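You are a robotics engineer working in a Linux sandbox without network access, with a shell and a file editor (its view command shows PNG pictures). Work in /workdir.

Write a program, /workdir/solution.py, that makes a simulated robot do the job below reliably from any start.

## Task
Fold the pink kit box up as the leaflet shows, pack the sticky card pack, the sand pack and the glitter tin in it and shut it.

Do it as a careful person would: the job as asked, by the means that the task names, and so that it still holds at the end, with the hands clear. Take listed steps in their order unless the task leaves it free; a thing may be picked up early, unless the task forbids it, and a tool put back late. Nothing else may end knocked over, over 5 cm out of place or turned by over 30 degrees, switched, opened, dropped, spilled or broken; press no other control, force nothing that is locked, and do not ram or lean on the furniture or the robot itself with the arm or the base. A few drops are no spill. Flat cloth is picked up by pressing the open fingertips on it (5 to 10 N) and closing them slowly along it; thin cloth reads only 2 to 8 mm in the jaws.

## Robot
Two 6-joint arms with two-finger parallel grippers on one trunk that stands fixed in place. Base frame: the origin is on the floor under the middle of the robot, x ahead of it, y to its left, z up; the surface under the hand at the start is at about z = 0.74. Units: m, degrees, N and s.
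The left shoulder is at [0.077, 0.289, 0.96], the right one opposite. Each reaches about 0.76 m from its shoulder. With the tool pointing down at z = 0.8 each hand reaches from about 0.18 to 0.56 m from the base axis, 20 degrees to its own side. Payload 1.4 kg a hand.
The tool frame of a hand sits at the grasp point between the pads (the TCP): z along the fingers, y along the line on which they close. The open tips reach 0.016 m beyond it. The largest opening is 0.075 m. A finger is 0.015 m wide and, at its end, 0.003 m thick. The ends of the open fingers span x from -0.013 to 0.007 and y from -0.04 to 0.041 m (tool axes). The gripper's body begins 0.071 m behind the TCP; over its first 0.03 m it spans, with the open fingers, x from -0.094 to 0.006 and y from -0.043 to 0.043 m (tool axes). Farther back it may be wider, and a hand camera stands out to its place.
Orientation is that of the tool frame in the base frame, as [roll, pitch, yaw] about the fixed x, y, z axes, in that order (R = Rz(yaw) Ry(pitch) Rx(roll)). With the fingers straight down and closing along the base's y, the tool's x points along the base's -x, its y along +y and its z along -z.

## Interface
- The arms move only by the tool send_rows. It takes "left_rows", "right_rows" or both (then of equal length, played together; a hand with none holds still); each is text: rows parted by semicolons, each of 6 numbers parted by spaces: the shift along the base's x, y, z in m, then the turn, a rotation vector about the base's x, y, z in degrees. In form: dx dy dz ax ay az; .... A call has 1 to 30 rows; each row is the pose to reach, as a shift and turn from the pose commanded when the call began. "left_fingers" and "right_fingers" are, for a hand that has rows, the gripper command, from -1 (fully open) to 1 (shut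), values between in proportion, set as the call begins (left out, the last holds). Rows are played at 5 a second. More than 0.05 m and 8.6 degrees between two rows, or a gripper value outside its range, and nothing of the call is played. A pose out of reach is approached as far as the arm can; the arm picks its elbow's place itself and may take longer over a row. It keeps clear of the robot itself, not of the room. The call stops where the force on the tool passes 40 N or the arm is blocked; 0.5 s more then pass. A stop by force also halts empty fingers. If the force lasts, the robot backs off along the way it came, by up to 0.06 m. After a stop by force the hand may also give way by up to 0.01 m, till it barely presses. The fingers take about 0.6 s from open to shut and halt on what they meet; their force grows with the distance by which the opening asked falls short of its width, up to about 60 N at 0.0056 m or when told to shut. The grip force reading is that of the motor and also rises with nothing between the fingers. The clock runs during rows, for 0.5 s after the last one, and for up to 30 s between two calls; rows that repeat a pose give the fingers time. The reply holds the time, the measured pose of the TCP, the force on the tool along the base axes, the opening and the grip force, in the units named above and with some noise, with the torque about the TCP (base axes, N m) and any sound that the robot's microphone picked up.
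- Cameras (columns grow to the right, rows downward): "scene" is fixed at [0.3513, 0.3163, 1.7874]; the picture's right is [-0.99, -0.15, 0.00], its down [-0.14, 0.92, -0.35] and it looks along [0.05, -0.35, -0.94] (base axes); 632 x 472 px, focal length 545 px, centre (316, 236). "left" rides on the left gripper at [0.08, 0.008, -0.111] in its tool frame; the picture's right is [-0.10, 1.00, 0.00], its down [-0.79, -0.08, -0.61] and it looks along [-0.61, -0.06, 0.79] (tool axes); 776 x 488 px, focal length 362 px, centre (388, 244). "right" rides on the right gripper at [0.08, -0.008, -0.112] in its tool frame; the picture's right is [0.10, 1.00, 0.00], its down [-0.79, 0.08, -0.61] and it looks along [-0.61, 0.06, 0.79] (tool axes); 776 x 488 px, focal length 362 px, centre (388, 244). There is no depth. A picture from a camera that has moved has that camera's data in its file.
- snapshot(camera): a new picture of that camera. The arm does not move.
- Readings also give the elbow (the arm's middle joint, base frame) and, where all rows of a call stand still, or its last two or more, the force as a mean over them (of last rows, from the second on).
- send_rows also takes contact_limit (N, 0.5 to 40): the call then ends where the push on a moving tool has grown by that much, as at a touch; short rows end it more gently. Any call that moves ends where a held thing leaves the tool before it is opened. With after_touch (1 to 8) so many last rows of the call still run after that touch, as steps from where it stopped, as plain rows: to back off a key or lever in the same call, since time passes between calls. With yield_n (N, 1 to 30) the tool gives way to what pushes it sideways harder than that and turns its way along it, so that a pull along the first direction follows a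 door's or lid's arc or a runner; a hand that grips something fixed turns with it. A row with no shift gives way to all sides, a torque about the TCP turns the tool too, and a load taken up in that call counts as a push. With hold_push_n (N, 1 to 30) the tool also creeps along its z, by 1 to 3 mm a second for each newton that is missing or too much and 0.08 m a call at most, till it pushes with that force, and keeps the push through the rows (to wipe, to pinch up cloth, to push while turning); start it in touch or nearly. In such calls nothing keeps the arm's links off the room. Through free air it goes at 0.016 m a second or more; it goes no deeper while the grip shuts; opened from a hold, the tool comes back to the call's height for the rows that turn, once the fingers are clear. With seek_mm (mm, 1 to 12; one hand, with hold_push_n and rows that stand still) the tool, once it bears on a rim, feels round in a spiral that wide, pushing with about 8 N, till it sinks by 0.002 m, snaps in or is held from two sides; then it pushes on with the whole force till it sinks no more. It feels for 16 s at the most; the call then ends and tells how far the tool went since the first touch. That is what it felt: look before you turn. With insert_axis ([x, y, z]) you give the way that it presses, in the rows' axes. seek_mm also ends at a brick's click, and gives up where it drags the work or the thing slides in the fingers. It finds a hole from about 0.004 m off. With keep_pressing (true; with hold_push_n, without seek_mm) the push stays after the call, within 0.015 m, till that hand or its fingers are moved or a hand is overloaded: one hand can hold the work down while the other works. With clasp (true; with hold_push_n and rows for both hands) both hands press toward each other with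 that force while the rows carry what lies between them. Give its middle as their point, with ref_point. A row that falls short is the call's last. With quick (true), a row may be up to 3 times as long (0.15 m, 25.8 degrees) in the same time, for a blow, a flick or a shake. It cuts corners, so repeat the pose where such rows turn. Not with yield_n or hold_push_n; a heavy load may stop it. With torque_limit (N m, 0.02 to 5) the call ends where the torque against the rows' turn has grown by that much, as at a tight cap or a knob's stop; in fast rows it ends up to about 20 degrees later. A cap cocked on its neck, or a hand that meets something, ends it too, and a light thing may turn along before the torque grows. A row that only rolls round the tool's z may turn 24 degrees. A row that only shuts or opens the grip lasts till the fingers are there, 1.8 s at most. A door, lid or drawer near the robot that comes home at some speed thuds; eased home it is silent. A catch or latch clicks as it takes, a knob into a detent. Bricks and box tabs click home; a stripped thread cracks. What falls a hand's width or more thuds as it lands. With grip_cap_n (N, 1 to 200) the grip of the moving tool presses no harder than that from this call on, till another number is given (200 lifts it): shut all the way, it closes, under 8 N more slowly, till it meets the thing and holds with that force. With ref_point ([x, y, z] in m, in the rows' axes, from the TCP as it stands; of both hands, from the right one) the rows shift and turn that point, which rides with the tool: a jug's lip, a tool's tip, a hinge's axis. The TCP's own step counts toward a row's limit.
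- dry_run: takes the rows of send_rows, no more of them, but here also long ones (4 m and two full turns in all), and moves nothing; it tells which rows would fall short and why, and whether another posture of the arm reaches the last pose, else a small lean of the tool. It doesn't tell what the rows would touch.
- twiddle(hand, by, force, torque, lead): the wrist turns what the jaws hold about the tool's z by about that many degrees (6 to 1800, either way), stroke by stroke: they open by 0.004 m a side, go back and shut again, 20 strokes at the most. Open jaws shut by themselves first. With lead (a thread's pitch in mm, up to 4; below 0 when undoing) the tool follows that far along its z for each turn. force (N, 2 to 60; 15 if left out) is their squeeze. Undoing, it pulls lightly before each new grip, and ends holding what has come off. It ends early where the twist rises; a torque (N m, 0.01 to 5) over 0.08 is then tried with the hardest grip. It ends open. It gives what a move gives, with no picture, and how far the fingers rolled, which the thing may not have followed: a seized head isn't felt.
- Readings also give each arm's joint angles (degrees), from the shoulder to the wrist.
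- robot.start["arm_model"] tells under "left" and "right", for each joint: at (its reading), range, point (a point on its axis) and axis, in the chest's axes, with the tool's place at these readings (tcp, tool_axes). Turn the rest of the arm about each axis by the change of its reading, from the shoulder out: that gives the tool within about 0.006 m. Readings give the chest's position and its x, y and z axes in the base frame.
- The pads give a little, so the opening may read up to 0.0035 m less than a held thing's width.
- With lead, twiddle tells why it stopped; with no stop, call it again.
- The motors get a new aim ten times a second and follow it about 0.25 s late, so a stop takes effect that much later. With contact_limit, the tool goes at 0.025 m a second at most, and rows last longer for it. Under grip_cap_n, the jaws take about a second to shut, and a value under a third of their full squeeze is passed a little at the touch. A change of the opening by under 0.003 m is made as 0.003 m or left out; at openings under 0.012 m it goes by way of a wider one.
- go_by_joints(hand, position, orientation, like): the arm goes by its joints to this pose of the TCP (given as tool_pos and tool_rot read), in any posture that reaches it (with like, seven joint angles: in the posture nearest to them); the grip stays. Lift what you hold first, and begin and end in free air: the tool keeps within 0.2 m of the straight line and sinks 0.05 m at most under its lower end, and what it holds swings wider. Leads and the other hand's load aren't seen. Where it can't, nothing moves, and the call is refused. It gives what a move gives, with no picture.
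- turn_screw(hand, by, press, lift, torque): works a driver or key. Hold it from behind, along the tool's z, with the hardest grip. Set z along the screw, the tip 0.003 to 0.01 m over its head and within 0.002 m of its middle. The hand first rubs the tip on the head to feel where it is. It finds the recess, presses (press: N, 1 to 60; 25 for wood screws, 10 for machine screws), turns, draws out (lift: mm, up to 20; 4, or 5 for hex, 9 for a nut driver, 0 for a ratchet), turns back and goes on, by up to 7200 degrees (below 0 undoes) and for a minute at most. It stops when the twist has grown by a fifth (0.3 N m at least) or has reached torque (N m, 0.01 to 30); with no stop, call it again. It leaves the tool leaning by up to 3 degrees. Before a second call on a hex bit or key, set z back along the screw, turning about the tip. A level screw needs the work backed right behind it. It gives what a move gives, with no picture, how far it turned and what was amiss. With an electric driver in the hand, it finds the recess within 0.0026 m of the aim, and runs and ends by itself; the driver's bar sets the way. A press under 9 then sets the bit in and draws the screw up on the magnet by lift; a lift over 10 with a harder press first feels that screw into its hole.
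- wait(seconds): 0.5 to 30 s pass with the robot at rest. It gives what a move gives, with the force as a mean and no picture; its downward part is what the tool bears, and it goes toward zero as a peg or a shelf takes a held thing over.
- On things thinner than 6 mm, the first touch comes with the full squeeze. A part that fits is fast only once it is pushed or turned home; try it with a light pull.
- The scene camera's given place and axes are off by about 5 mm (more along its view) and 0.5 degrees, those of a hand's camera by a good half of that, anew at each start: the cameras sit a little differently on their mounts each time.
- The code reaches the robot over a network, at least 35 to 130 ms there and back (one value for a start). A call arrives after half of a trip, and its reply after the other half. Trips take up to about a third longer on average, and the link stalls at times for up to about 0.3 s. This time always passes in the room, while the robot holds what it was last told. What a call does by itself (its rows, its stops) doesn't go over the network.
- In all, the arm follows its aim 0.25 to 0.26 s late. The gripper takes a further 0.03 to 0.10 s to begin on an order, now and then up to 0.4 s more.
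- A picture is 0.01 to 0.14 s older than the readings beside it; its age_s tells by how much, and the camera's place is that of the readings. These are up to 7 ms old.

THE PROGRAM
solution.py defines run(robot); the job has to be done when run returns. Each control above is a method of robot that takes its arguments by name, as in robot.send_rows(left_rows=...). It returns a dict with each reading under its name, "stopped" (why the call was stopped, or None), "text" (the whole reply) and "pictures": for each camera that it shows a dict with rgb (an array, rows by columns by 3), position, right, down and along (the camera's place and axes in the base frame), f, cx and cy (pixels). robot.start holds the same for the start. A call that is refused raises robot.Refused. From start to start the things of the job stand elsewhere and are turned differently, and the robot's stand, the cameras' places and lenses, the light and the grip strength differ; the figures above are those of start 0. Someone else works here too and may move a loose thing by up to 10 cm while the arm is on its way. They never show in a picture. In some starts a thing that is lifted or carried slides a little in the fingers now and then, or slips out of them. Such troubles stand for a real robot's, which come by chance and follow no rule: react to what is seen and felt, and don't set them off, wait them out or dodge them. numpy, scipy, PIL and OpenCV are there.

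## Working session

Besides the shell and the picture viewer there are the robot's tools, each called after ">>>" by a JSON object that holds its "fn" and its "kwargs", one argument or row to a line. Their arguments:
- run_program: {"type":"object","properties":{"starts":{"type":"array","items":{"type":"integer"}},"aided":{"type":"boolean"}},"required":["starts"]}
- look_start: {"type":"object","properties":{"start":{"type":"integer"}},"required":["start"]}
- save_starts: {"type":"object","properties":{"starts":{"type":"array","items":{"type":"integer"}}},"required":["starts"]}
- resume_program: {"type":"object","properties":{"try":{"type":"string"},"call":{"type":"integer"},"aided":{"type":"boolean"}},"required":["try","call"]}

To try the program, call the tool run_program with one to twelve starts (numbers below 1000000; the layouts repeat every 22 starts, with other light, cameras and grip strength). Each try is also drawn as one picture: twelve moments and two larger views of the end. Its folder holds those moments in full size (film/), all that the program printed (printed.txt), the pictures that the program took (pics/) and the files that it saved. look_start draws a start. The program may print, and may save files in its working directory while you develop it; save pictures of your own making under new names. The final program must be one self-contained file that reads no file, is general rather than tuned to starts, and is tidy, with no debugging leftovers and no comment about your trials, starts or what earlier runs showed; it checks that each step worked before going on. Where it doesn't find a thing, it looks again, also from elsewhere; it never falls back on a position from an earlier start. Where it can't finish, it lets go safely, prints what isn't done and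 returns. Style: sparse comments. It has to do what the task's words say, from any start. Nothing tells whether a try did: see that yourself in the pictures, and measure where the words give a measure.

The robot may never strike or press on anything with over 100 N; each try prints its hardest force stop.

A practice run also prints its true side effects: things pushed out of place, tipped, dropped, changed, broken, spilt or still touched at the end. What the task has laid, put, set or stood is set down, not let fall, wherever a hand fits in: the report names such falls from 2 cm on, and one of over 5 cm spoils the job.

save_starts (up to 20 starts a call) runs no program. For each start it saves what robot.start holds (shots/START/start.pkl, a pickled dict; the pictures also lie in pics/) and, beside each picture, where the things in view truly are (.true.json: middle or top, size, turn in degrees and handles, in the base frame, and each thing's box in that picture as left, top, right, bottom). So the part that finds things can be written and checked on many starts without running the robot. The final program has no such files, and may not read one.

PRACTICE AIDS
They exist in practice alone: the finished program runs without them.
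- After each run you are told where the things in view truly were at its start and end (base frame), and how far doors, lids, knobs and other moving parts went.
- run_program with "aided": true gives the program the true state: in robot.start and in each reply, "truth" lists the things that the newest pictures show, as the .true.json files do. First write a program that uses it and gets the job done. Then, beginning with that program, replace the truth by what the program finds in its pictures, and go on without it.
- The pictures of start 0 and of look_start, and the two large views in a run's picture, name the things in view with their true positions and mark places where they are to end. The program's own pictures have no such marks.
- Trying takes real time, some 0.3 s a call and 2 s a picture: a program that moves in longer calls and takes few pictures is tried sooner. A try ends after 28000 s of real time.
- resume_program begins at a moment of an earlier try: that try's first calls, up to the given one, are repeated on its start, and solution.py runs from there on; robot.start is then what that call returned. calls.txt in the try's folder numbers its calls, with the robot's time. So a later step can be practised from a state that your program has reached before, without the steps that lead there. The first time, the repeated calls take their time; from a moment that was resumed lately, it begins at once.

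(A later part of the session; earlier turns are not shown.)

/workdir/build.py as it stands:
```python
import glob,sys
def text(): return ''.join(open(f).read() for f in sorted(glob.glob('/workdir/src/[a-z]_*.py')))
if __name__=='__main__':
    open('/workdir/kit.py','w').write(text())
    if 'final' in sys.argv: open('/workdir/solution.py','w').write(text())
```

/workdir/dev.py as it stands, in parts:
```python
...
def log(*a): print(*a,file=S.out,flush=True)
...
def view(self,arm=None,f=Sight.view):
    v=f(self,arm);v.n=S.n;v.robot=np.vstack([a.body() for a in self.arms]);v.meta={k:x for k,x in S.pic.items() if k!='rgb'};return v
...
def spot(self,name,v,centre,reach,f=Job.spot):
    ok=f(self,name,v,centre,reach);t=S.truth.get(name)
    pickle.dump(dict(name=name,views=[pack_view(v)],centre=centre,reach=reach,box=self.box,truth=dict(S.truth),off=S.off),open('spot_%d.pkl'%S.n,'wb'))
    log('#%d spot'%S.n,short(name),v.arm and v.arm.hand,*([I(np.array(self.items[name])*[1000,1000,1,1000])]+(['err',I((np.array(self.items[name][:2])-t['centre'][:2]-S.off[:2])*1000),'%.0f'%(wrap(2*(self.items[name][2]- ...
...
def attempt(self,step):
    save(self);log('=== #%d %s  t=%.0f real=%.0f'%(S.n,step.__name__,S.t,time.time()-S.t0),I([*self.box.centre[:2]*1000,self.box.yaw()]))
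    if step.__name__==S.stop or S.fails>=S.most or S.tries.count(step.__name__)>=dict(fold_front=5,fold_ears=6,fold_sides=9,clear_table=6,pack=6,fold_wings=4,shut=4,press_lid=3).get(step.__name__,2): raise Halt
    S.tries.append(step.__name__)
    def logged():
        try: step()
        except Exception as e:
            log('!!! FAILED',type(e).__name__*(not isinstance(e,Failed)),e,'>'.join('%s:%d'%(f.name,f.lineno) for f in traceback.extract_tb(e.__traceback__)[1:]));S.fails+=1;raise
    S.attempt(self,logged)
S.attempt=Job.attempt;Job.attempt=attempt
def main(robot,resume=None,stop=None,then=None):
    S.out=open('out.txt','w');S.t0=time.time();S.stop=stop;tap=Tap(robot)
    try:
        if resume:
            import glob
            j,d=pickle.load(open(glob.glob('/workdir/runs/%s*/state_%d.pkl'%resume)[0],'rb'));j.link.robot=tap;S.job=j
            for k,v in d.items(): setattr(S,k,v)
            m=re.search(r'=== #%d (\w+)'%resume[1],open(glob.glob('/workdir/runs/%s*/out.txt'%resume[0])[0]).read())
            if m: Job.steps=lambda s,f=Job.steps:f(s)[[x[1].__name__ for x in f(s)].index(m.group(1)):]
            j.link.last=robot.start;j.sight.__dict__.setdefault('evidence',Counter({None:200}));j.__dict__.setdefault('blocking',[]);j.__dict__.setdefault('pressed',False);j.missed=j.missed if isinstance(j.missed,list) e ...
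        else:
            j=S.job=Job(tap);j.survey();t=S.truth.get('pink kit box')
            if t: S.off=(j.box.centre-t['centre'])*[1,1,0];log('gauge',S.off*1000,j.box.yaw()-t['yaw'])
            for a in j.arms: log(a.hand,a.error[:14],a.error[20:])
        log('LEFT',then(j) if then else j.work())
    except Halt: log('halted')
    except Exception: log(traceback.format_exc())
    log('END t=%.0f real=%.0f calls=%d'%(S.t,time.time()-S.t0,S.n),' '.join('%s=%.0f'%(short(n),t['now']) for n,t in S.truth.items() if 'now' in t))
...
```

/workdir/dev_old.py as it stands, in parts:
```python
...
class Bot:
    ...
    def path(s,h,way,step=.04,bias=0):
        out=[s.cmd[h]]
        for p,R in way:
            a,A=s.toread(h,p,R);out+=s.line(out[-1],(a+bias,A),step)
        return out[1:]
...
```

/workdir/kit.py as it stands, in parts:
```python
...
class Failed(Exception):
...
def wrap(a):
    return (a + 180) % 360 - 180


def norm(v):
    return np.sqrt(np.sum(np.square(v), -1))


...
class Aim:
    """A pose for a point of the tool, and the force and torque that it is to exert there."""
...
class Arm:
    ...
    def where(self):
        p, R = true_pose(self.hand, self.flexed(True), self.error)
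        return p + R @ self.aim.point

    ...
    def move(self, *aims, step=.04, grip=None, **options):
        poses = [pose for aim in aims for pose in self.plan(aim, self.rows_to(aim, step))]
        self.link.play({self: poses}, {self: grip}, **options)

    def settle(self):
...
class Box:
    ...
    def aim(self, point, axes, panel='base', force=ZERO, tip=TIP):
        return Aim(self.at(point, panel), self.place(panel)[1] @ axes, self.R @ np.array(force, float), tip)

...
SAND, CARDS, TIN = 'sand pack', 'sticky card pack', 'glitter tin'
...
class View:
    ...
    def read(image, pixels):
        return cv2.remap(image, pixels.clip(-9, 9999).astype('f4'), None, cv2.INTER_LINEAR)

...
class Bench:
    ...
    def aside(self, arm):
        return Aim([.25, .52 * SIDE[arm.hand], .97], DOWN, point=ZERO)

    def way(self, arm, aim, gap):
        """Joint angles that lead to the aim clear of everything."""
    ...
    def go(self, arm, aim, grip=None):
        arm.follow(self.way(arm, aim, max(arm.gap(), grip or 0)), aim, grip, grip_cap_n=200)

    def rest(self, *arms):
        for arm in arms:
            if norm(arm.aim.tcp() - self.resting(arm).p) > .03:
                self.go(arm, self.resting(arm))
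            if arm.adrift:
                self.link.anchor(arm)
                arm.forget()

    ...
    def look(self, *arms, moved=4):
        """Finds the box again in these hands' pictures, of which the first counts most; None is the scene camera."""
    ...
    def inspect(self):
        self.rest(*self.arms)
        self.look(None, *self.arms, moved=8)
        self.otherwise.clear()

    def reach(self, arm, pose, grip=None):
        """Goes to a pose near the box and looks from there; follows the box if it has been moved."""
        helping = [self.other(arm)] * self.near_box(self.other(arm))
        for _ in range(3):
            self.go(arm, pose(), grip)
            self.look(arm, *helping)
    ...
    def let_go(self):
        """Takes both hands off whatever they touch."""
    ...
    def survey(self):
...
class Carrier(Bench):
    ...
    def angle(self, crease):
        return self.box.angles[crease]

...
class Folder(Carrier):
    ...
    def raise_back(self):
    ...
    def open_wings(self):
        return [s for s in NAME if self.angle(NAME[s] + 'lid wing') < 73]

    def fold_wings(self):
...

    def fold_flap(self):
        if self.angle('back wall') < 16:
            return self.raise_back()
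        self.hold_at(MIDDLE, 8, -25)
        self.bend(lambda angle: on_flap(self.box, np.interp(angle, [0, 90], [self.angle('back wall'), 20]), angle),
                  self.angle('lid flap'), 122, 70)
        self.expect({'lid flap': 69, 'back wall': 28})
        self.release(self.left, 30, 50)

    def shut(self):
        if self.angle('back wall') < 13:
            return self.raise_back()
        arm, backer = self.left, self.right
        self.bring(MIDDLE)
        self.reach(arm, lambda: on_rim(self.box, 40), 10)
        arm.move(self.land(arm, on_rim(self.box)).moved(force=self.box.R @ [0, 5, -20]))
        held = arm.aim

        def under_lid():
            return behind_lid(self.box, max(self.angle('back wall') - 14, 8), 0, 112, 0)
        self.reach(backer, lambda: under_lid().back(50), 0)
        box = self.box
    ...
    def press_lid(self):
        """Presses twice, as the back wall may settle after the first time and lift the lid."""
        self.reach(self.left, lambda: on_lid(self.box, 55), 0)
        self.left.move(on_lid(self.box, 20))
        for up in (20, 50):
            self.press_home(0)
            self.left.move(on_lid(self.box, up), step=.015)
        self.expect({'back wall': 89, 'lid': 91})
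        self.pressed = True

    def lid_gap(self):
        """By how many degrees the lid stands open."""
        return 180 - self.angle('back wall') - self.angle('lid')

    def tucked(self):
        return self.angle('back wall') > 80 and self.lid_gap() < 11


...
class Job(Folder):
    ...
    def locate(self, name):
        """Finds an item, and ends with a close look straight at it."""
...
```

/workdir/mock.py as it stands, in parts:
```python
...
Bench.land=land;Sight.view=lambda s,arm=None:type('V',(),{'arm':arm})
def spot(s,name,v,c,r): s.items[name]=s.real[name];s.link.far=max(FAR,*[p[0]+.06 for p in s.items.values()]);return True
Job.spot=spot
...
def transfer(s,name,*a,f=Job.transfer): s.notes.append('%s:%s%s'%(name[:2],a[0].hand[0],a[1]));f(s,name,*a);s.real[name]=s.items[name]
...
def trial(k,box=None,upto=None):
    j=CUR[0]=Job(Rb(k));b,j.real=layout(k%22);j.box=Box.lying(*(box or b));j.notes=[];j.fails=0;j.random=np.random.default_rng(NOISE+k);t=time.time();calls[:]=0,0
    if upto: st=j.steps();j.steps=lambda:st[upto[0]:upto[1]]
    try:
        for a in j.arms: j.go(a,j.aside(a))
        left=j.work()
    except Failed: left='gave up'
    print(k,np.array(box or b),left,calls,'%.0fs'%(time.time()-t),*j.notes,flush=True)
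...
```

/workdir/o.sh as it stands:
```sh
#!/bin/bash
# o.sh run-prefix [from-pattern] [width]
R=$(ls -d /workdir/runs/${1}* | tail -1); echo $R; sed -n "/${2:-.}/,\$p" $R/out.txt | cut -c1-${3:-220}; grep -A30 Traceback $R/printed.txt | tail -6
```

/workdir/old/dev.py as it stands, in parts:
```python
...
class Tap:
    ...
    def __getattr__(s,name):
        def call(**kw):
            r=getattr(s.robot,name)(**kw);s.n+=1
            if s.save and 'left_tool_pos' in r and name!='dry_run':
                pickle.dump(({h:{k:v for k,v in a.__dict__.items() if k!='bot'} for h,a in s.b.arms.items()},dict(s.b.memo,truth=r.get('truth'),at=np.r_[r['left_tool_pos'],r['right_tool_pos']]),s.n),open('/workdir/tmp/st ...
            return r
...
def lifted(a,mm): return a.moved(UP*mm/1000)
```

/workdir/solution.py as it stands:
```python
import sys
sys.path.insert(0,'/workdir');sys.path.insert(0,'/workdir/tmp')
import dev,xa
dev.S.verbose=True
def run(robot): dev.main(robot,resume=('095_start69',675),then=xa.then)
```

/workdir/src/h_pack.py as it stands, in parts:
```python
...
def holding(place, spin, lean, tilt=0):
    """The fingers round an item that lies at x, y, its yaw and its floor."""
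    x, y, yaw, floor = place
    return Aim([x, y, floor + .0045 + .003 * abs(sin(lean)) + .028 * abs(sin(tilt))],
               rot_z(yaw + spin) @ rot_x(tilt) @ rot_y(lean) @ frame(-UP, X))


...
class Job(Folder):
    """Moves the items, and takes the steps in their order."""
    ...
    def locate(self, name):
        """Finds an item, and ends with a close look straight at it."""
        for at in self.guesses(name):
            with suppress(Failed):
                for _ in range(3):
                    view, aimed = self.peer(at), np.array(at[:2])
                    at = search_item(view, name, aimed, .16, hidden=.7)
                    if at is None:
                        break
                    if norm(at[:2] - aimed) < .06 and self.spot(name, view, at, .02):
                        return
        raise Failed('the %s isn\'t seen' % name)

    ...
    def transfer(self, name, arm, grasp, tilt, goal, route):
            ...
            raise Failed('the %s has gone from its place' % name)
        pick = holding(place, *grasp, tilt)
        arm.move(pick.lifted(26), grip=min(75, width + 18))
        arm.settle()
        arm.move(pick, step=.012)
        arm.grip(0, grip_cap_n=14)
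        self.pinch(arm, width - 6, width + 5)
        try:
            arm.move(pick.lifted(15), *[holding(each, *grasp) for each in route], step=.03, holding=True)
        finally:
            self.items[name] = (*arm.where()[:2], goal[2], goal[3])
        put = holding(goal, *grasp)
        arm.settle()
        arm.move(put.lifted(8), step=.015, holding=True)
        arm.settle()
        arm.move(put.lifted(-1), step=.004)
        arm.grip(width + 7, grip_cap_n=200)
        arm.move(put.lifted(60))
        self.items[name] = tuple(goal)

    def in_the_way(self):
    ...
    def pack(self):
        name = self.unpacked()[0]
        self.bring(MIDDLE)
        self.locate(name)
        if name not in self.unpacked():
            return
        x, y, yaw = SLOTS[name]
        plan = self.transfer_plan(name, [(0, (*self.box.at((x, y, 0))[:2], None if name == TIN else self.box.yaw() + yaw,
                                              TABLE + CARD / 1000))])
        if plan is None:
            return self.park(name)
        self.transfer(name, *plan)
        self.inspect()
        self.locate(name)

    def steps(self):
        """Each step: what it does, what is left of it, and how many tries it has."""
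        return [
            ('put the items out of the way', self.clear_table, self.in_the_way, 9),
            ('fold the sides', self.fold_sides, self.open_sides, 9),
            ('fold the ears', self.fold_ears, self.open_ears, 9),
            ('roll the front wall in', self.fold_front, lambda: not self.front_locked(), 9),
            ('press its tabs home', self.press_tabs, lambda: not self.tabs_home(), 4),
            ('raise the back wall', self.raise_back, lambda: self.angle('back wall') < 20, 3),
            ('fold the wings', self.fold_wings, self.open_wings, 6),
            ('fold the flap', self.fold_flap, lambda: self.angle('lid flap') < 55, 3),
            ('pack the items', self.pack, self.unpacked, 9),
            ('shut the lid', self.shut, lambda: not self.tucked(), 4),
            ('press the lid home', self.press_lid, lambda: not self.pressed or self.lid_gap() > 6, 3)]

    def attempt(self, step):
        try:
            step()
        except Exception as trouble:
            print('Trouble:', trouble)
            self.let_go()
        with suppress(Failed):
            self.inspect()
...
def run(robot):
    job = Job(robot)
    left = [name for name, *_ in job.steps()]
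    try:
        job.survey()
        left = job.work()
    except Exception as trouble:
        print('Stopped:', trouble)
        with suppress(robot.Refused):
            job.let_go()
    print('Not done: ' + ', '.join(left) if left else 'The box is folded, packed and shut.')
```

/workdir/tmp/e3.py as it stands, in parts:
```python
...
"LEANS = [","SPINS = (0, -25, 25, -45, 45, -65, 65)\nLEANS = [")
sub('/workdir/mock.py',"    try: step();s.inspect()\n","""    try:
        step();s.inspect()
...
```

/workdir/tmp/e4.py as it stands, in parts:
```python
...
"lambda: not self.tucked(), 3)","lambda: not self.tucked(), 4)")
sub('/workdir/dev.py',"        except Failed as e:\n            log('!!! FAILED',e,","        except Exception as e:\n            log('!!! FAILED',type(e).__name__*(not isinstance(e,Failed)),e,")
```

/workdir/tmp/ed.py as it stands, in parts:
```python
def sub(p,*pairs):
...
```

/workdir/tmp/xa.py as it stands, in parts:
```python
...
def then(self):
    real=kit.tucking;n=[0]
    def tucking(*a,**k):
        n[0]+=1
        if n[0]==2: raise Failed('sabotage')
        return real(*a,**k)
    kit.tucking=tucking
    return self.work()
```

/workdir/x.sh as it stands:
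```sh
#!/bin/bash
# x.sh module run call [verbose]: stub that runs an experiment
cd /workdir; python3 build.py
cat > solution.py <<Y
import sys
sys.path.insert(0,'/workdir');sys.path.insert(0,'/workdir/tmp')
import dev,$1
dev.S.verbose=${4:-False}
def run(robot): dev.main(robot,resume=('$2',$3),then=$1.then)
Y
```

```bash
cd /workdir && cat tmp/ed.py && cat > tmp/e1.py <<'E'
import sys;sys.path.insert(0,'/workdir/tmp')
from ed import sub
sub('g_fold',
"""    def shut(self):
        if self.angle('back wall') < 13:
            return self.raise_back()
        arm, backer = self.left, self.right
""",
"""    def lid_rise(self):
        return self.angle('back wall') + .7 * self.angle('lid')

    def shut(self):
        if self.lid_rise() < 13:
            return self.raise_back()
        if self.open_wings():
            return self.fold_wings()
        if self.flap_open():
            return self.fold_flap()
        arm, backer, self.pressed = self.left, self.right, False
""",
"max(self.angle('back wall') - 14, 8)", "np.clip(self.lid_rise() - 14, 8, 35)",
"""    def fold_flap(self):
""", """    def flap_open(self):
        return self.angle('lid flap') < 55

    def fold_flap(self):
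""",
"""and lift the lid.\"\"\"
""", """and lift the lid.\"\"\"
        if not self.tucked():
            return self.shut()
""",
"""        return self.angle('back wall') > 80 and self.lid_gap() < 11
""", """        return self.angle('back wall') > 72 and self.lid_gap() < 11

    def lid_home(self):
        return self.pressed and self.tucked() and self.lid_gap() < 6
""")
sub('f_bench',
"""        self.rest(*self.arms)
        self.look(None, *self.arms, moved=8)
""", """        try:
            self.rest(*self.arms)
            self.look(None, *self.arms, moved=8)
        except Failed:
            self.let_go()
            for arm in self.arms:
                self.go(arm, self.aside(arm))
            self.look(None, moved=10)
""")
sub('h_pack',
"lambda: self.angle('lid flap') < 55, 3", "self.flap_open, 3",
"lambda: not self.tucked(), 4", "lambda: not self.tucked(), 6",
"lambda: not self.pressed or self.lid_gap() > 6, 3", "lambda: not self.lid_home(), 5",
("""        with suppress(Failed):
            self.inspect()

    def work""", "    print('Not done"),
"""        self.inspect()

    def work(self, steps):
        \"\"\"Takes the steps off the list as they get done.\"\"\"
        while steps:
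            _, step, left, tries = steps[0]
            for _ in range(tries):
                if left():
                    self.attempt(step)
            if left():
                raise Failed('the step doesn\\'t succeed')
            steps.pop(0)


def run(robot):
    job = Job(robot)
    steps = job.steps()
    try:
        job.survey()
        job.work(steps)
    except Exception as trouble:
        print('Stopped:', trouble)
        with suppress(robot.Refused):
            job.let_go()
""",
"print('Not done: ' + ', '.join(left) if left else", "print('Not done: ' + ', '.join(name for name, *_ in steps) if steps else",
("""        try:
            arm.move(pick.lifted(15), *[holding""", "        put = holding(goal, *grasp)\n        arm.settle()"),
"""        way = [pick.lifted(15), *[holding(each, *grasp) for each in route]]
        try:
            arm.move(*way, step=.03, holding=True)
        except Slipped:
            self.items[name] = (*arm.where()[:2], goal[2], goal[3])
            raise
        except Failed:
            arm.move(*way[np.argmin([norm(aim.p - arm.where()) for aim in way])::-1], pick, step=.03)
            raise
        self.items[name] = tuple(goal)
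""",
"""        arm.move(put.lifted(60))
        self.items[name] = tuple(goal)
""", """        arm.move(put.lifted(60))
""")
E
python3 tmp/e1.py && python3 - <<'E'
import re
s=open('/workdir/dev.py').read()
s=s.replace("def main(robot,","""def W(j):
    s=j.steps()
    try: j.work(s)
    except Failed as e: log('STOPPED',e)
    return [x[0] for x in s]
def main(robot,""").replace("else j.work())","else W(j))").replace("shut=4,press_lid=3","shut=6,press_lid=5")
open('/workdir/dev.py','w').write(s)
s=open('/workdir/mock.py').read()
s=s.replace("        left=j.work()\n    except Failed: left='gave up'","        st2=j.steps();j.work(st2);left=[]\n    except Failed as e: left='gave up %s'%e")
open('/workdir/mock.py','w').write(s)
for m in('xa','xb'):
    s=open('/workdir/tmp/%s.py'%m).read().replace('self.work()','dev.W(self)');open('/workdir/tmp/%s.py'%m,'w').write(s)
E
python3 build.py && sed -n 118,160p src/h_pack.py && python3 mock.py '[0,10]'
```

```text
def sub(p,*pairs):
    p='/workdir/src/'+p+('' if p.endswith('.py') else '.py') if '/' not in p else p
    s=open(p).read()
    for a,b in zip(pairs[::2],pairs[1::2]):
        if isinstance(a,tuple): i=s.index(a[0]);k=s.index(a[1],i) if a[1] else len(s);s=s[:i]+b+s[k:]
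        else:
            assert s.count(a)==1,(p,a,s.count(a));s=s.replace(a,b)
    open(p,'w').write(s)
                self.arms, range(0, 360, 30 if name == TIN else 180), (0, 12, 24, 36, 48, -12), (0, 10, -10)):
            pick = holding(place, spin, lean, tilt)
            ease = min(arm.ease([pick, pick.lifted(35)], width + 18, least=0), 12)
            if ease <= 0:
                continue
            ease = min(ease, 8 + 1000 * self.clearance(name, arm.posed(pick, width + 14)[1], RADII))
            for merit, (x, y, yaw, floor) in goals:
                for change in np.arange(-270, 271, 30) if yaw is None else (yaw - place[2]) % 180 + np.array([-360, -180, 0, 180]):
                    goal = np.array([x, y, place[2] + change, floor])
                    put = holding(goal, spin, lean)
                    value = merit - abs(lean) / 8 - abs(tilt) / 2 - abs(change) / 50
                    if abs(change) <= 270 and (end := arm.ease([put, put.lifted(60)], width, least=0)) > 0:
                        end = min(end, 8 + 1000 * self.clearance(name, arm.posed(put, width + 7)[1], RADII))
                        options.append((value + min(ease, end), arm, (spin, lean), tilt, goal))
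        for _, arm, grasp, tilt, goal in ranked(options)[:12]:
            route = self.item_route(name, arm, grasp, goal)[1]
            if route is not None:
                return arm, grasp, tilt, goal, route
        return None

    def transfer(self, name, arm, grasp, tilt, goal, route):
        width, place = ITEMS[name][0][1], self.items[name]
        self.rest(self.other(arm))
        self.go(arm, holding(route[0], *grasp, tilt).lifted(15), min(75, width + 24))
        arm.settle()
        if self.spot(name, self.sight.view(arm), place[:2], .12):
            seen = np.array(self.items[name])
            seen[2] = place[2] + (name != TIN) * wrap(2 * (seen[2] - place[2])) / 2
            if norm((seen - place)[:2]) > .02 or abs(seen[2] - place[2]) > 12:
                raise Failed('the %s has been moved' % name)
            place = seen
        elif place[3] == TABLE:
            raise Failed('the %s has gone from its place' % name)
        pick = holding(place, *grasp, tilt)
        arm.move(pick.lifted(26), grip=min(75, width + 18))
        arm.settle()
        arm.move(pick, step=.012)
        arm.grip(0, grip_cap_n=14)
        self.pinch(arm, width - 6, width + 5)
        way = [pick.lifted(15), *[holding(each, *grasp) for each in route]]
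        try:
            arm.move(*way, step=.03, holding=True)
        except Slipped:
0 [  0.51  -0.08 -17.  ] [] [357, 2116] 43s sa:l(0, 0) st:r(180, 0) gl:l(180, 0) lever(l -1 1 25) l-1(43 -5 60)7 l-1(43 -5 60)0 fold_sides 21s l1(43 -5 60)0 l1(43 -5 105)3 r-1(42 -2 180)5 l0(42 -2 180)0 l0(48 -1 148)3 l0(49 6 172)3 l0(42 -2 180)3 st:r(180, 12) sa:l(0, 0) gl:l(210, 24)
10 [ 0.4  -0.05 69.  ] [] [355, 2116] 24s sa:l(180, 0) st:r(0, 0) gl:l(0, 36) DRAG(46 -4 69) lever(r -1 1 0) l1(43 -5 60)2 l1(43 -5 120)4 r-1(42 -2 180)4 r-1(42 -2 180)0 l0(42 -2 180)0 l0(48 -1 148)3 l0(49 6 172)3 l0(42 -2 180)3 st:r(0, 12) sa:l(180, 0) gl:l(270, 24)
```

```bash
cd /workdir && cat > tmp/e2.py <<'E'
import sys;sys.path.insert(0,'/workdir/tmp')
from ed import sub
sub('f_bench',
"""        self.box, self.otherwise, self.fast, self.items, self.pressed = None, [], set(), {}, False
        self.missed, self.blocking = [], []
""", """        self.box, self.otherwise, self.fast, self.pressed = None, [], set(), False
        self.items, self.seen, self.missed, self.blocking = {}, set(), [], []
""")
sub('h_pack',
"""            self.link.far = max(""", """            self.seen.add(name)
            self.link.far = max(""",
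"""        last = self.items.pop(name, None)
""", """        last = self.items.get(name)
""",
"""straight at it.\"\"\"
""", """straight at it.\"\"\"
        self.seen.discard(name)
""",
"""        if self.spot(name, self.sight.view(arm), place[:2], .12):
            seen = np.array(self.items[name])
            seen[2] = place[2] + (name != TIN) * wrap(2 * (seen[2] - place[2])) / 2
            if norm((seen - place)[:2]) > .02 or abs(seen[2] - place[2]) > 12:
                raise Failed('the %s has been moved' % name)
            place = seen
""", """        shown = self.spot(name, self.sight.view(arm), place[:2], .12)
        self.seen.discard(name)
        if shown:
            now = np.array(self.items[name])
            now[2] = place[2] + (name != TIN) * wrap(2 * (now[2] - place[2])) / 2
            if norm((now - place)[:2]) > .02 or abs(now[2] - place[2]) > 12:
                raise Failed('the %s has been moved' % name)
            place = now
""",
"""        self.go(arm, Aim(top, axes).lifted(50), 0)
""", """        self.seen.discard(name)
        self.go(arm, Aim(top, axes).lifted(50), 0)
""",
"if name not in self.items\n", "if name not in self.seen\n",
"if name not in self.items or not packed", "if name not in self.seen or not packed",
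"""        self.transfer(name, *plan)
        self.inspect()
        self.locate(name)
""", """        self.transfer(name, *plan)
""",
"self.in_the_way, 9", "self.in_the_way, 14",
"self.unpacked, 9", "self.unpacked, 14")
E
python3 tmp/e2.py && sed -i 's/clear_table=6,pack=6/clear_table=10,pack=10/; s/j.__dict__.setdefault(.pressed.,False);/&j.__dict__.setdefault("seen",set(j.items));/' dev.py && sed -i 's/def spot(s,name,v,c,r): s.items\[name\]=s.real\[name\];/&s.seen.add(name);/' mock.py && python3 build.py && python3 mock.py '[3]' && ./x.sh xa 095_start69 675 True
```

```text
3 [   0.34   -0.06 -117.  ] [] [360, 2157] 38s st:r(0, 0) gl:l(0, 24) DRAG(35 -2 -117) lever(l -1 -1 0) l-1(33 -5 -90)3 fold_sides 18s r1(34 -9 -60)2 r1(34 -5 -120)4 l-1(42 -2 180)4 l-1(42 -2 180)0 l0(42 -2 180)0 l0(48 -1 148)3 l0(49 6 172)3 l0(42 -2 180)3 st:r(0, 12) sa:l(0, 0) gl:l(0, 24)
```

>>> {"fn": "resume_program", "kwargs": {
  "try": "095_start69",
  "call": 675,
  "aided": true
}}

```text
start 69: the program ran to its end; ended at 1110 s after 76 calls; force stops 0; side effects: none; picture: runs/097_start69/film.png
truly, at the start (base frame, m): pink kit box middle [0.337, -0.063, 0.741], turned -117.0 degrees; sticky card pack middle [0.31, -0.341, 0.748], turned -173.0 degrees; pink kit box inside top [0.339, -0.063, 0.743], turned -117.0 degrees; sand pack middle [0.358, 0.359, 0.749], turned 105.0 degrees; glitter tin middle [0.582, 0.167, 0.749], turned 111.0 degrees; pink kit box right side middle [0.292, -0.151, 0.741], turned to -0.0 degrees (shut 90.0, open 0.0); pink kit box right back ear middle [0.373, -0.192, 0.741], turned to 0.0 degrees (shut 90.0, open 0.0); pink kit box back wall middle [0.419, -0.105, 0.741], turned to -0.0 degrees (shut 90.0, open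 0.0); pink kit box front wall middle [0.256, -0.02, 0.741], turned to -0.0 degrees (shut 90.0, open 0.0); pink kit box right front ear middle [0.208, -0.107, 0.741], turned to -0.0 degrees (shut 90.0, open 0.0); pink kit box wall top middle [0.233, -0.009, 0.741], turned to -0.0 degrees (shut 90.0, open 0.0); pink kit box left front ear middle [0.299, 0.069, 0.741], turned to -0.0 degrees (shut 90.0, open 0.0); pink kit box left side middle [0.383, 0.026, 0.741], turned to -0.0 degrees (shut 90.0, open 0.0); pink kit box inner wall middle [0.21, 0.003, 0.741], turned to 0.0 degrees (shut 90.0, open 0.0); pink kit box left back ear middle [0.464, -0.016, 0.741], turned to 0.0 degrees (shut 90.0, open 0.0); pink kit box right lid wing middle [0.458, -0.225, 0.741], turned to 0.0 degrees (shut 90.0, open 0.0)
truly, at the end (base frame, m): pink kit box inside top [0.418, 0.003, 0.743], turned -178.0 degrees; pink kit box wall top middle [0.416, 0.07, 0.787], turned to 80.5 degrees (shut 90.0, open 0.0); pink kit box front wall middle [0.416, 0.074, 0.764], turned to 89.4 degrees (shut 90.0, open 0.0); pink kit box back wall middle [0.42, -0.066, 0.764], turned to 87.6 degrees (shut 90.0, open 0.0); pink kit box inner wall middle [0.416, 0.067, 0.765], turned to 98.5 degrees (shut 90.0, open 0.0); pink kit box lid flap middle [0.416, 0.062, 0.765], turned to 85.6 degrees (shut 90.0, open 0.0); pink kit box right lid wing middle [0.345, -0.002, 0.768], turned to 87.6 degrees (shut 90.0, open 0.0); pink kit box lid middle [0.418, -0.003, 0.785], turned to 94.1 degrees (shut 90.0, open 0.0); pink kit box right side middle [0.341, 0.002, 0.764], turned to 89.4 degrees (shut 90.0, open 0.0); pink kit box left side middle [0.494, 0.007, 0.764], turned to 89.4 degrees (shut 90.0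, open 0.0)
truly, parts that move: pink kit box right side turns from 90 (shut) to 0 (open) degrees: -0 at the start, -0 to 89.4 on the way, 89.4 at the end; pink kit box right back ear turns from 90 (shut) to 0 (open) degrees: 0 at the start, 0 to 91.5 on the way, 89.7 at the end; pink kit box back wall turns from 90 (shut) to 0 (open) degrees: -0 at the start, -0 to 90.6 on the way, 87.6 at the end; pink kit box front wall turns from 90 (shut) to 0 (open) degrees: -0 at the start, -0 to 90.6 on the way, 89.4 at the end; pink kit box right front ear turns from 90 (shut) to 0 (open) degrees: -0 at the start, -0 to -0 on the way, -0 at the end; pink kit box wall top turns from 90 (shut) to 0 (open) degrees: -0 at the start, -0 to 80.5 on the way, 80.5 at the end; pink kit box left front ear turns from 90 (shut) to 0 (open) degrees: -0 at the start, -0 to 89.6 on the way, 89.6 at the end; pink kit box left side turns from 90 (shut) to 0 (open) degrees: -0 at the start, -0 to 89.4 on the way, 89.4 at the end
Trouble: sabotage
```

```bash
cd /workdir && ./o.sh 097 | cut -c1-170 | grep -vE "press_home|land:" | tail -42; ./x.sh xb 095_start76 698 True
```

```text
#689 shut:1933 R e[-3 1 -3] F[1 -2 -3] g66.0 l=54
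#690 shut:1935 L e[0 1 -2] F[0 -3 4] g10.0
#691 shut:1937 L e[-5 6 -4] F[2 -3 10] g42.2
#692 look l 0.97 moved[-3 -2] -0.1 err[0 3] -0  
!!! FAILED  sabotage shut:1940>tucking:7
#693 let_go:1362 R e[0 0 0] F[0 -1 0] g65.8
#694 grip:384>let_go R e[0 0 0] F[0 -1 0] g74.8 BOX=[419 -10 741 -180 0] scp=[443 5 751 -180 0]
#695 let_go:1364 R e[-4 1 -2] F[2 -2 -2] g74.8 sp=[382 -16 752 90 0] gt=[444 -47 752 111 0] bw=72 l=37
#697 go:1285>rest R e[0 -2 -2] F[2 3 9] g74.8 bw=49 l=29
#700 look slr 0.98 moved[-1 -7] 0.1 err[-1 1] -0 l-4 2.6s 
#701 
=== #701 shut  t=1032 real=57 [421 -13 180]
#703 look l 0.98 moved[2 1] 0.1 err[1 2] -0  
#708 shut:1924 L e[3 4 0] F[0 2 -19] g10.9
#711 look rl 0.85 moved[1 1] 0.1 err[1 2] -0  
#712 shut:1931 R e[3 -2 1] F[-2 -4 -2] g0.0
#713 shut:1932 R e[-4 0 -5] F[2 -1 -2] g65.8 bw=91 l=45
#714 shut:1933 R e[-2 3 -5] F[1 -3 -3] g65.6 l=56
#715 shut:1935 L e[-1 2 -2] F[1 -2 2] g10.0
#716 shut:1937 L e[-5 6 -2] F[1 -3 8] g42.2
#717 look l 0.97 moved[0 0] 0.0 err[1 3] -0  
#718 shut:1941 L e[2 3 -2] F[-1 -4 11] g42.2
#719 shut:1942 L e[0 3 -1] F[0 -1 2] g42.2 l=65
#722 shut:1946 L e[2 0 -2] F[-1 1 -2] g42.2 R e[1 3 -6] F[0 -2 3] g66.0 l=68 lf=80
#723 shut:1946 L e[2 2 -3] F[-1 2 -2] g42.3 R e[1 3 -6] F[0 -3 3] g66.0 lf=100
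#724 shut:1946 L e[3 1 -3] F[-2 3 4] g42.3 R e[2 2 -6] F[0 -3 4] g66.0 lf=112
#725 shut:1946 L e[3 0 -3] F[-1 3 4] g42.3 R e[2 2 -6] F[0 -3 4] g66.0 l=75
#726 shut:1946 L e[3 0 -3] F[-1 2 5] g42.3 R e[2 2 -6] F[0 -3 4] g66.0 l=80 lf=115
#727 shut:1946 L e[0 3 -3] F[0 -2 3] g42.2 R e[0 1 -5] F[0 0 2] g65.8 BOX=[419 -2 741 -179 0] scp=[443 11 751 -179 0] sp=[381 -11 752 90 0] gt=[443 -41 752 111 0] lf=96
#728 shut:1949 L e[-1 8 -2] F[-1 -3 5] g42.2 BOX=[418 2 741 -179 0] scp=[442 16 751 -179 0] sp=[380 -7 752 91 0] gt=[443 -37 752 112 0] bw=89 l=83 lf=94
#731 shut:1951 R e[-5 0 -2] F[2 0 -1] g65.8
#732 shut:1952 L e[-2 1 -3] F[0 -1 7] g42.2 rbe=89 lbe=89
#737 look slr 0.98 moved[-2 -9] 1.2 err[-2 -1] -1 wt+8 3.0s 
#738 
=== #738 press_lid  t=1089 real=128 [420 1 -179]
#740 look l 0.86 moved[-1 -1] -0.2 err[-3 -1] -1 wt+8 iw-8 bw-4  
#741 press_lid:1968 L e[6 -3 -1] F[-2 1 6] g0.0
#744 press_lid:1971 L e[-2 1 -3] F[0 0 7] g0.0
#747 press_lid:1971 L e[-2 1 -4] F[0 0 10] g0.0
#751 look slr 0.99 moved[1 0] 0.8 err[-2 -1] -0 wt+8 iw-8 lf+5 2.8s 
LEFT []
END t=1110 real=151 calls=751 rs=89 rbe=90 bw=88 fw=89 rfe=90 wt=80 ls=89 iw=98 lbe=89 lfe=90 rlw=88 l=94 llw=88 lf=86
```

>>> {"fn": "resume_program", "kwargs": {
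  "try": "095_start76",
  "call": 698,
  "aided": true
}}

```text
start 76: the program ran to its end; ended at 1362 s after 295 calls; force stops 0; side effects: none; picture: runs/098_start76/film.png
truly, at the start (base frame, m): pink kit box middle [0.395, -0.048, 0.741], turned 69.0 degrees; sticky card pack middle [0.284, -0.226, 0.748], turned 124.0 degrees; pink kit box inside top [0.393, -0.048, 0.743], turned 69.0 degrees; sand pack middle [0.308, 0.267, 0.749], turned -37.0 degrees; glitter tin middle [0.645, 0.271, 0.749], turned -159.0 degrees; pink kit box right back ear middle [0.346, 0.077, 0.741], turned to 0.0 degrees (shut 90.0, open 0.0); pink kit box left back ear middle [0.274, -0.107, 0.741], turned to 0.0 degrees (shut 90.0, open 0.0); pink kit box left side middle [0.359, -0.141, 0.741], turned to -0.0 degrees (shut 90.0, open 0.0); pink kit box right lid wing middle [0.259, 0.1, 0.741], turned to 0.0 degrees (shut 90.0, open 0.0); pink kit box right side middle [0.431, 0.044, 0.741], turned to -0.0 degrees (shut 90.0, open 0.0); pink kit box back wall middle [0.31, -0.015, 0.741], turned to -0.0 degrees (shut 90.0, open 0.0); pink kit box left lid wing middle [0.194, -0.065, 0.741], turned to 0.0 degrees (shut 90.0, open 0.0); pink kit box left front ear middle [0.447, -0.175, 0.741], turned to -0.0 degrees (shut 90.0, open 0.0); pink kit box lid middle [0.229, 0.017, 0.741], turned to -0.0 degrees (shut 90.0, open 0.0); pink kit box front wall middle [0.481, -0.082, 0.741], turned to -0.0 degrees (shut 90.0, open 0.0); pink kit box wall top middle [0.505, -0.091, 0.741], turned to -0.0 degrees (shut 90.0, open 0.0)
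truly, at the end (base frame, m): pink kit box middle [0.407, -0.004, 0.741], turned -180.0 degrees; sticky card pack middle [0.432, 0.009, 0.751], turned 180.0 degrees; pink kit box inside top [0.407, -0.006, 0.743], turned -180.0 degrees; sand pack middle [0.367, -0.011, 0.752], turned -89.0 degrees; glitter tin middle [0.435, -0.036, 0.752], turned -157.0 degrees; pink kit box lid middle [0.407, -0.08, 0.838], turned to 55.1 degrees (shut 90.0, open 0.0); pink kit box lid flap middle [0.407, -0.054, 0.916], turned to 0.9 degrees (shut 90.0, open 0.0); pink kit box right lid wing middle [0.334, -0.064, 0.836], turned to 87.4 degrees (shut 90.0, open 0.0); pink kit box right back ear middle [0.356, -0.071, 0.764], turned to 88.5 degrees (shut 90.0, open 0.0); pink kit box back wall middle [0.407, -0.087, 0.76], turned to 53.1 degrees (shut 90.0, open 0.0); pink kit box wall top middle [0.406, 0.062, 0.787], turned to 90.6 degrees (shut 90.0, open 0.0); pink kit box left lid wing middle [0.48, -0.063, 0.836], turned to 87.7 degrees (shut 90.0, open 0.0); pink kit box front wall middle [0.406, 0.065, 0.764], turned to 89.4 degrees (shut 90.0, open 0.0); pink kit box inner wall middle [0.406, 0.058, 0.764], turned to 88.5 degrees (shut 90.0, open 0.0); pink kit box left back ear middle [0.458, -0.07, 0.764], turned to 88.6 degrees (shut 90.0, open 0.0); pink kit box right side middle [0.33, -0.004, 0.764], turned to 89.2 degrees (shut 90.0, open 0.0)
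truly, parts that move: pink kit box right back ear turns from 90 (shut) to 0 (open) degrees: 0 at the start, -28.8 to 161.6 on the way, 88.5 at the end; pink kit box left back ear turns from 90 (shut) to 0 (open) degrees: 0 at the start, -34.5 to 162.3 on the way, 88.6 at the end; pink kit box left side turns from 90 (shut) to 0 (open) degrees: -0 at the start, -0 to 150.1 on the way, 89.2 at the end; pink kit box right lid wing turns from 90 (shut) to 0 (open) degrees: 0 at the start, 0 to 154.1 on the way, 87.4 at the end; pink kit box right side turns from 90 (shut) to 0 (open) degrees: -0 at the start, -0 to 148.7 on the way, 89.2 at the end; pink kit box back wall turns from 90 (shut) to 0 (open) degrees: -0 at the start, -1 to 91.3 on the way, 53.1 at the end; pink kit box left lid wing turns from 90 (shut) to 0 (open) degrees: 0 at the start, 0 to 154.6 on the way, 87.7 at the end; pink kit box left front ear turns from 90 (shut) to 0 (open) degrees: -0 at the start, -33.9 to 162.6 on the way, 89.6 at the end
```

```bash
cd /workdir && ./o.sh 098 | cut -c1-170 | grep -vE "press_home|land:|go:" | head -120
```

```text
/workdir/runs/098_start76
#699 
=== #699 shut  t=954 real=1 [413 -13 179]
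#701 look l 0.97 moved[0 4] 0.8 err[-2 3] 1  
#706 shut:1924 L e[0 2 -5] F[1 0 -16] g10.5
#709 look rl 0.94 moved[3 0] -0.3 err[0 0] 0  
#710 shut:1931 R e[4 -1 0] F[-2 -5 -2] g0.0 l=4
#711 shut:1932 R e[-2 0 -3] F[1 -1 -2] g66.3 bw=91 l=44
#712 shut:1933 R e[-1 3 -3] F[0 -4 -3] g66.3 l=55
#713 shut:1935 L e[-1 -1 -3] F[1 0 1] g10.1
#714 shut:1937 L e[-5 5 -1] F[1 -3 3] g42.1
#715 look l 0.98 moved[-3 3] -0.5 err[-4 5] -0  
#716 shut:1941 L e[-1 1 -2] F[0 -2 6] g42.1
#717 shut:1942 L e[1 1 0] F[0 0 -2] g42.1 l=65
#718 settle:381>shut L e[1 -1 -2] F[-1 -1 5] g42.1 l=67
#720 shut:1946 L e[0 -1 0] F[0 0 -2] g42.1 R e[-1 1 -3] F[0 0 3] g66.3 scp=[433 0 751 179 0] gt=[435 -53 752 -158 0]
#721 shut:1946 L e[1 -2 0] F[0 1 0] g42.1 R e[0 0 -2] F[0 -2 2] g66.3 l=65
#722 shut:1946 L e[2 -4 0] F[0 2 0] g42.1 R e[0 0 -2] F[0 -3 2] g66.3 lf=77
#723 shut:1946 L e[3 -6 -1] F[-1 1 -1] g42.1 R e[1 -1 -1] F[0 -3 2] g66.3 BOX=[407 -11 741 180 0] sp=[368 -17 752 -90 0] l=72
#724 shut:1946 L e[4 -5 3] F[-1 2 -5] g42.5 R e[1 -1 -1] F[0 -3 2] g66.3 l=74
#725 shut:1946 L e[4 -1 4] F[0 2 -13] g42.5 R e[1 0 -2] F[0 -1 1] g66.3
#726 shut:1949 L e[-2 7 -2] F[0 -2 1] g42.1 scp=[433 3 751 179 0] gt=[434 -50 752 -158 0] l=82 lf=57
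#736 shut:1951 R e[-3 1 -3] F[1 -1 0] g66.3
#737 shut:1952 L e[-4 -3 -4] F[0 0 7] g42.1 BOX=[409 -4 741 -180 0] scp=[434 9 751 180 0] sp=[369 -11 752 -89 0] gt=[436 -45 752 -157 0] lbe=89 bw=84 l=72 lf=29
#742 look slr 0.96 moved[1 -7] 1.4 err[-3 1] 0 lf+33 l-36 bw+26 3.0s 
#743 
=== #743 shut  t=1017 real=84 [414 -5 -180]
#745 look l 0.84 moved[1 1] 0.2 err[-1 2] 0 lf+33 l-36  
#750 shut:1924 L e[2 3 0] F[0 2 -19] g10.9
#753 look rl 0.74 moved[0 0] -0.2 err[-2 1] 0 bw+25 l-35  
#754 shut:1931 R e[4 -2 2] F[-2 -2 -1] g0.0
#755 shut:1932 R e[4 -3 14] F[-2 -8 -12] g65.5 q[14 41 106 13 37 27] miss[-0.3 -0.1 -0.2  1.  -3.4  2.1] lbe=94 bw=91 l=64 rbe=94
#756 shut:1933 R e[11 -3 14] F[-2 -12 -22] g65.5 q[17 42 99 24 44 24] miss[-0.7 -0.1 -0.7  3.2 -3.6  1.6] gt=[437 -37 752 -156 0] lbe=105 rbe=105
#757 shut:1935 L e[-1 -1 -3] F[1 0 1] g10.1 BOX=[408 1 741 -179 0] scp=[433 14 751 -180 0] sp=[369 -6 752 -89 0] gt=[436 -30 752 -156 0]
#758 shut:1937 L e[-7 4 0] F[2 -2 1] g42.1 l=58
#759 look l 0.90 moved[5 -10] 1.0 err[2 -3] 0 lf+32 rbe-17  
#760 shut:1941 L e[1 -2 -2] F[-1 0 5] g42.1
#761 shut:1942 L e[0 -2 -1] F[0 0 2] g42.1 l=70 lf=31
#764 shut:1946 L e[2 0 -2] F[-1 1 -1] g42.1 R e[9 -9 14] F[-2 -5 -12] g65.5 q[18 42 99 23 43 23] miss[-0.  -0.1 -0.7  1.9 -4.2  1.3] l=73 lf=37
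#765 shut:1946 L e[1 4 -1] F[0 2 -7] g42.1 R e[9 -11 14] F[-2 -5 -10] g65.5 q[18 42 100 23 43 23] miss[ 0.  -0.1 -0.5  1.4 -4.5  1.3] scp=[433 17 751 -180 0] l=76
#766 shut:1946 L e[2 -2 -2] F[-1 5 -5] g42.5 R e[9 -11 14] F[-2 -6 -10] g65.5 q[18 42 99 23 43 23] miss[ 0.1 -0.2 -0.6  1.5 -4.4  1.4] rbe=102
#767 shut:1946 L e[2 -3 -4] F[-1 4 2] g42.5 R e[9 -11 14] F[-2 -6 -10] g65.5 q[18 42 100 23 43 23] miss[ 0.1 -0.1 -0.5  1.3 -4.5  1.4] l=84
#768 shut:1946 L e[5 -3 1] F[-1 6 -8] g42.1 R e[9 -11 14] F[-2 -6 -10] g65.5 q[18 42 100 23 43 23] miss[ 0.1 -0.1 -0.5  1.4 -4.5  1.4] l=87 rbe=99 lf=17
#769 shut:1946 L e[-1 -1 -2] F[1 1 -4] g42.1 R e[8 -10 14] F[-2 -3 -13] g65.5 q[18 42 99 23 43 23] miss[-0.   0.1 -1.   2.  -4.3  1.1] l=84 lf=29
#770 shut:1949 L e[-4 3 -4] F[1 -1 -2] g42.1 BOX=[408 4 741 -179 0]
#780 shut:1951 R e[-4 -3 1] F[2 1 -1] g65.9 rbe=90
#781 shut:1952 L e[-3 -4 -3] F[0 0 6] g42.1 gt=[437 -27 752 -156 0] bw=85 l=74 lf=21
#786 look slr 0.93 moved[-5 8] -0.2 err[-3 1] -0 l-38 lf+41 bw+23 llw+5 3.0s  lbe=89
#787 
=== #787 shut  t=1079 real=170 [413 3 -179]
#789 look l 0.80 moved[0 2] 0.6 err[-3 4] 1 lf+38 l-39  
#794 shut:1924 L e[3 2 0] F[0 3 -19] g10.9
#797 look rl 0.70 moved[1 -1] -0.4 err[-3 1] 0 llw+4 l-39 bw+27  
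#798 shut:1931 R e[4 -5 2] F[0 3 2] g0.0
#799 shut:1932 R e[-2 2 -7] F[1 -2 -1] g66.3 bw=83 l=57
#800 shut:1933 R e[0 2 -4] F[0 -2 -3] g66.3 bw=90
#801 shut:1935 L e[0 0 -4] F[0 -3 4] g10.1 sp=[368 -3 752 -88 0] bw=87 l=61
#802 shut:1937 L e[-7 4 -2] F[2 -2 2] g42.1
#803 look l 0.92 moved[8 -10] 0.9 err[6 -6] 1 bw+10 l-12 lf+38 llw+4  
#804 shut:1941 L e[-1 1 -2] F[0 -2 2] g42.1
#805 shut:1942 L e[1 0 0] F[0 0 0] g42.1 l=74 lf=30
#808 shut:1946 L e[-1 1 -1] F[0 1 -6] g42.1 R e[2 3 -6] F[0 -1 4] g66.3 l=76 lf=43
#809 shut:1946 L e[0 3 -1] F[0 2 -2] g42.1 R e[2 1 -5] F[0 -1 4] g66.3 l=79
#810 shut:1946 L e[-1 5 -1] F[0 2 -1] g42.1 R e[2 1 -5] F[0 -2 5] g66.3 BOX=[408 7 741 -178 0] scp=[433 20 751 -179 0] l=82 lf=37
#811 shut:1946 L e[1 3 -1] F[-1 3 -2] g42.1 R e[2 0 -5] F[0 -1 5] g66.3 l=86
#812 shut:1946 L e[4 4 1] F[-1 3 -3] g42.1 R e[2 0 -4] F[0 -1 5] g66.3 l=90 lf=15
#813 shut:1946 L e[-2 0 -3] F[1 0 -2] g42.1 R e[0 0 -3] F[0 1 2] g66.3 l=87 lf=26
#814 shut:1949 L e[-4 2 -4] F[1 -1 4] g42.1 bw=90 l=84
#818 shut:1951 R e[-4 0 -1] F[1 0 0] g66.3
#819 shut:1952 L e[-4 -2 -3] F[1 1 -1] g42.1 gt=[436 -24 752 -155 0] bw=85 l=75 lf=-5
#824 look slr 0.94 moved[-8 10] -0.2 err[-2 0] -0 l-47 lf+61 bw+28 llw+5 3.1s 
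#825 
=== #825 shut  t=1136 real=256 [412 8 -178]
#827 look l 0.88 moved[1 -1] -0.8 err[-1 -1] -1 lf+61 l-47 llw+5  
#828 take:1597>stroke L e[3 -6 0] F[-1 1 3] g30.0
#829 take:1598>stroke L e[1 -5 0] F[0 2 3] g30.0
#832 grip:384>pinch L e[-1 1 1] F[0 1 -7] g9.0
#833 take:1601>stroke L e[-2 1 1] F[1 0 -6] g9.0
#834 carry:1572>stroke L e[-1 -1 -2] F[1 0 5] g9.0 BOX=[412 -14 745 -180 1] scp=[437 -1 755 180 1] sp=[372 -22 755 -89 1] gt=[439 -46 756 -157 1]
#836 settle:381>carry L e[0 -3 -2] F[1 2 -2] g9.0 BOX=[409 -12 743 -180 1] gt=[437 -45 753 -157 1]
#837 carry:1575>stroke L e[0 -3 0] F[0 1 -3] g9.0 scp=[435 0 751 179 0] sp=[370 -20 752 -90 0]
#838 release:1349>stroke L e[0 -3 0] F[0 1 -3] g9.0
#839 grip:384>release L e[0 -3 1] F[0 2 -4] g25.7
#840 release:1351>stroke L e[-5 1 -3] F[2 0 3] g25.7
#844 look slr 0.95 moved[1 -3] -0.3 err[-2 -1] -0 lf+59 l-47 bw+29 llw+5  
#846 look l 0.79 moved[1 4] 0.4 err[-1 3] 0 llw+5 lf+57 l-47  
#851 shut:1924 L e[2 2 0] F[0 4 -19] g10.1
#854 look rl 0.71 moved[0 -1] -0.5 err[-1 2] -0 llw+5 l-47 bw+32  
#855 shut:1931 R e[5 -2 1] F[-2 -3 -1] g0.0
#856 shut:1932 R e[3 -3 14] F[-1 -7 -12] g65.1 q[13 41 106 14 37 26] miss[-0.3  0.  -0.3  1.1 -3.2  2.2] lbe=94 bw=91 l=65 rbe=94
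#857 shut:1933 R e[10 -3 13] F[-2 -11 -20] g65.1 q[16 41 100 24 44 23] miss[-0.6 -0.2 -0.5  2.8 -3.   1.7] lbe=105 l=67 rbe=104
#858 shut:1935 L e[0 -1 -4] F[0 0 2] g9.4 BOX=[409 -9 741 -179 0] scp=[434 4 751 180 0] sp=[369 -16 752 -89 0] gt=[437 -40 752 -156 0]
#859 shut:1937 L e[-4 3 -4] F[1 -2 9] g41.3 l=60
#860 look l 0.91 moved[5 -9] 1.3 err[3 -2] 0 lf+72 rbe-17 lbe-18 llw+5  
#861 shut:1941 L e[1 -2 1] F[0 1 -1] g41.3
#862 shut:1942 L e[-1 0 0] F[1 1 -3] g41.3 l=75
#865 shut:1946 L e[-1 2 -2] F[0 1 -1] g41.3 R e[8 -8 12] F[-2 -4 -11] g65.5 q[16 42 100 23 44 22] miss[ 0.  -0.1 -0.7  1.9 -3.5  1.1] BOX=[409 -6 741 -179 0]
#866 shut:1946 L e[-2 7 -1] F[0 2 -3] g41.3 R e[6 -9 12] F[-1 -5 -9] g65.1 q[16 42 100 23 43 22] miss[ 0.  -0.1 -0.5  1.1 -3.9  1. ] scp=[434 7 751 180 0] sp=[369 -13 752
#867 shut:1946 L e[-3 9 -2] F[0 2 -1] g41.3 R e[5 -11 12] F[-1 -4 -7] g65.5 q[17 42 100 22 43 22] miss[ 0.2 -0.1 -0.5  0.6 -3.9  1. ]
#868 shut:1946 L e[1 8 -1] F[-1 1 0] g41.3 R e[6 -11 12] F[-1 -3 -7] g65.5 q[17 42 100 22 43 22] miss[ 0.3 -0.1 -0.5  0.6 -4.1  0.9] BOX=[409 -3 741 -179 0] l=82
#869 shut:1946 L e[1 7 0] F[-1 1 0] g41.7 R e[6 -12 12] F[-1 -3 -7] g65.5 q[17 42 100 22 43 22] miss[ 0.2 -0.1 -0.4  0.5 -4.1  1. ] scp=[434 10 751 180 0] l=87
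#870 shut:1946 L e[0 2 -3] F[0 -2 3] g41.3 R e[5 -11 12] F[-1 -1 -9] g65.1 q[16 42 101 22 43 22] miss[ 0.  -0.1 -0.3  0.2 -4.1  0.9] lbe=102 rbe=102 lf=2
#871 shut:1949 L e[-3 2 -4] F[0 -1 5] g41.3 lbe=97 l=85 rbe=97
#881 shut:1951 R e[-2 -2 -1] F[1 1 1] g65.5
#882 shut:1952 L e[-5 -3 -4] F[1 1 6] g41.7 lbe=89 bw=85 l=74
#887 look slr 0.93 moved[-6 3] -0.7 err[-3 -1] -1 lf+57 l-55 bw+36 llw+6 2.9s 
#888 
=== #888 shut  t=1221 real=372 [414 -2 -180]
#890 look l 0.77 moved[1 3] 0.5 err[-1 2] -0 llw+6 lf+56 l-54  
#895 shut:1924 L e[2 3 0] F[0 3 -20] g9.7
#898 look rl 0.66 moved[0 0] -0.6 err[-2 2] -1 llw+6 l-54 bw+36  
#899 shut:1931 R e[3 -2 2] F[-2 -3 -2] g0.0
#900 shut:1932 R e[4 -3 14] F[-2 -7 -11] g65.5 q[15 41 106 14 38 27] miss[-0.2 -0.1 -0.2  1.3 -3.2  2. ] lbe=91 bw=91 l=63 rbe=91
#901 shut:1933 R e[11 -4 14] F[-2 -12 -21] g65.9 q[17 42 99 24 44 24] miss[-0.7 -0.2 -0.4  2.7 -3.8  1.8] lbe=105 l=70 rbe=104
#902 shut:1935 L e[-1 -2 -4] F[0 0 2] g9.0 BOX=[408 1 741 -178 0] scp=[433 14 751 -179 0] sp=[368 -8 752 -88 0] gt=[436 -31 752 -155 0]
#903 shut:1937 L e[-6 2 -3] F[2 -1 4] g42.1 l=61
#904 look l 0.94 moved[5 -9] 1.7 err[3 -2] -0 lf+57 rbe-16 lbe-18 llw+6  
#905 shut:1941 L e[1 -2 -3] F[-1 -1 9] g42.1
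#906 shut:1942 L e[2 -2 -2] F[-1 0 6] g42.1 l=75
#909 shut:1946 L e[3 1 -1] F[-1 1 -1] g42.1 R e[10 -9 14] F[-2 -6 -13] g65.9 q[18 42 99 23 43 23] miss[-0.2 -0.2 -0.5  1.9 -4.2  1.4]
```

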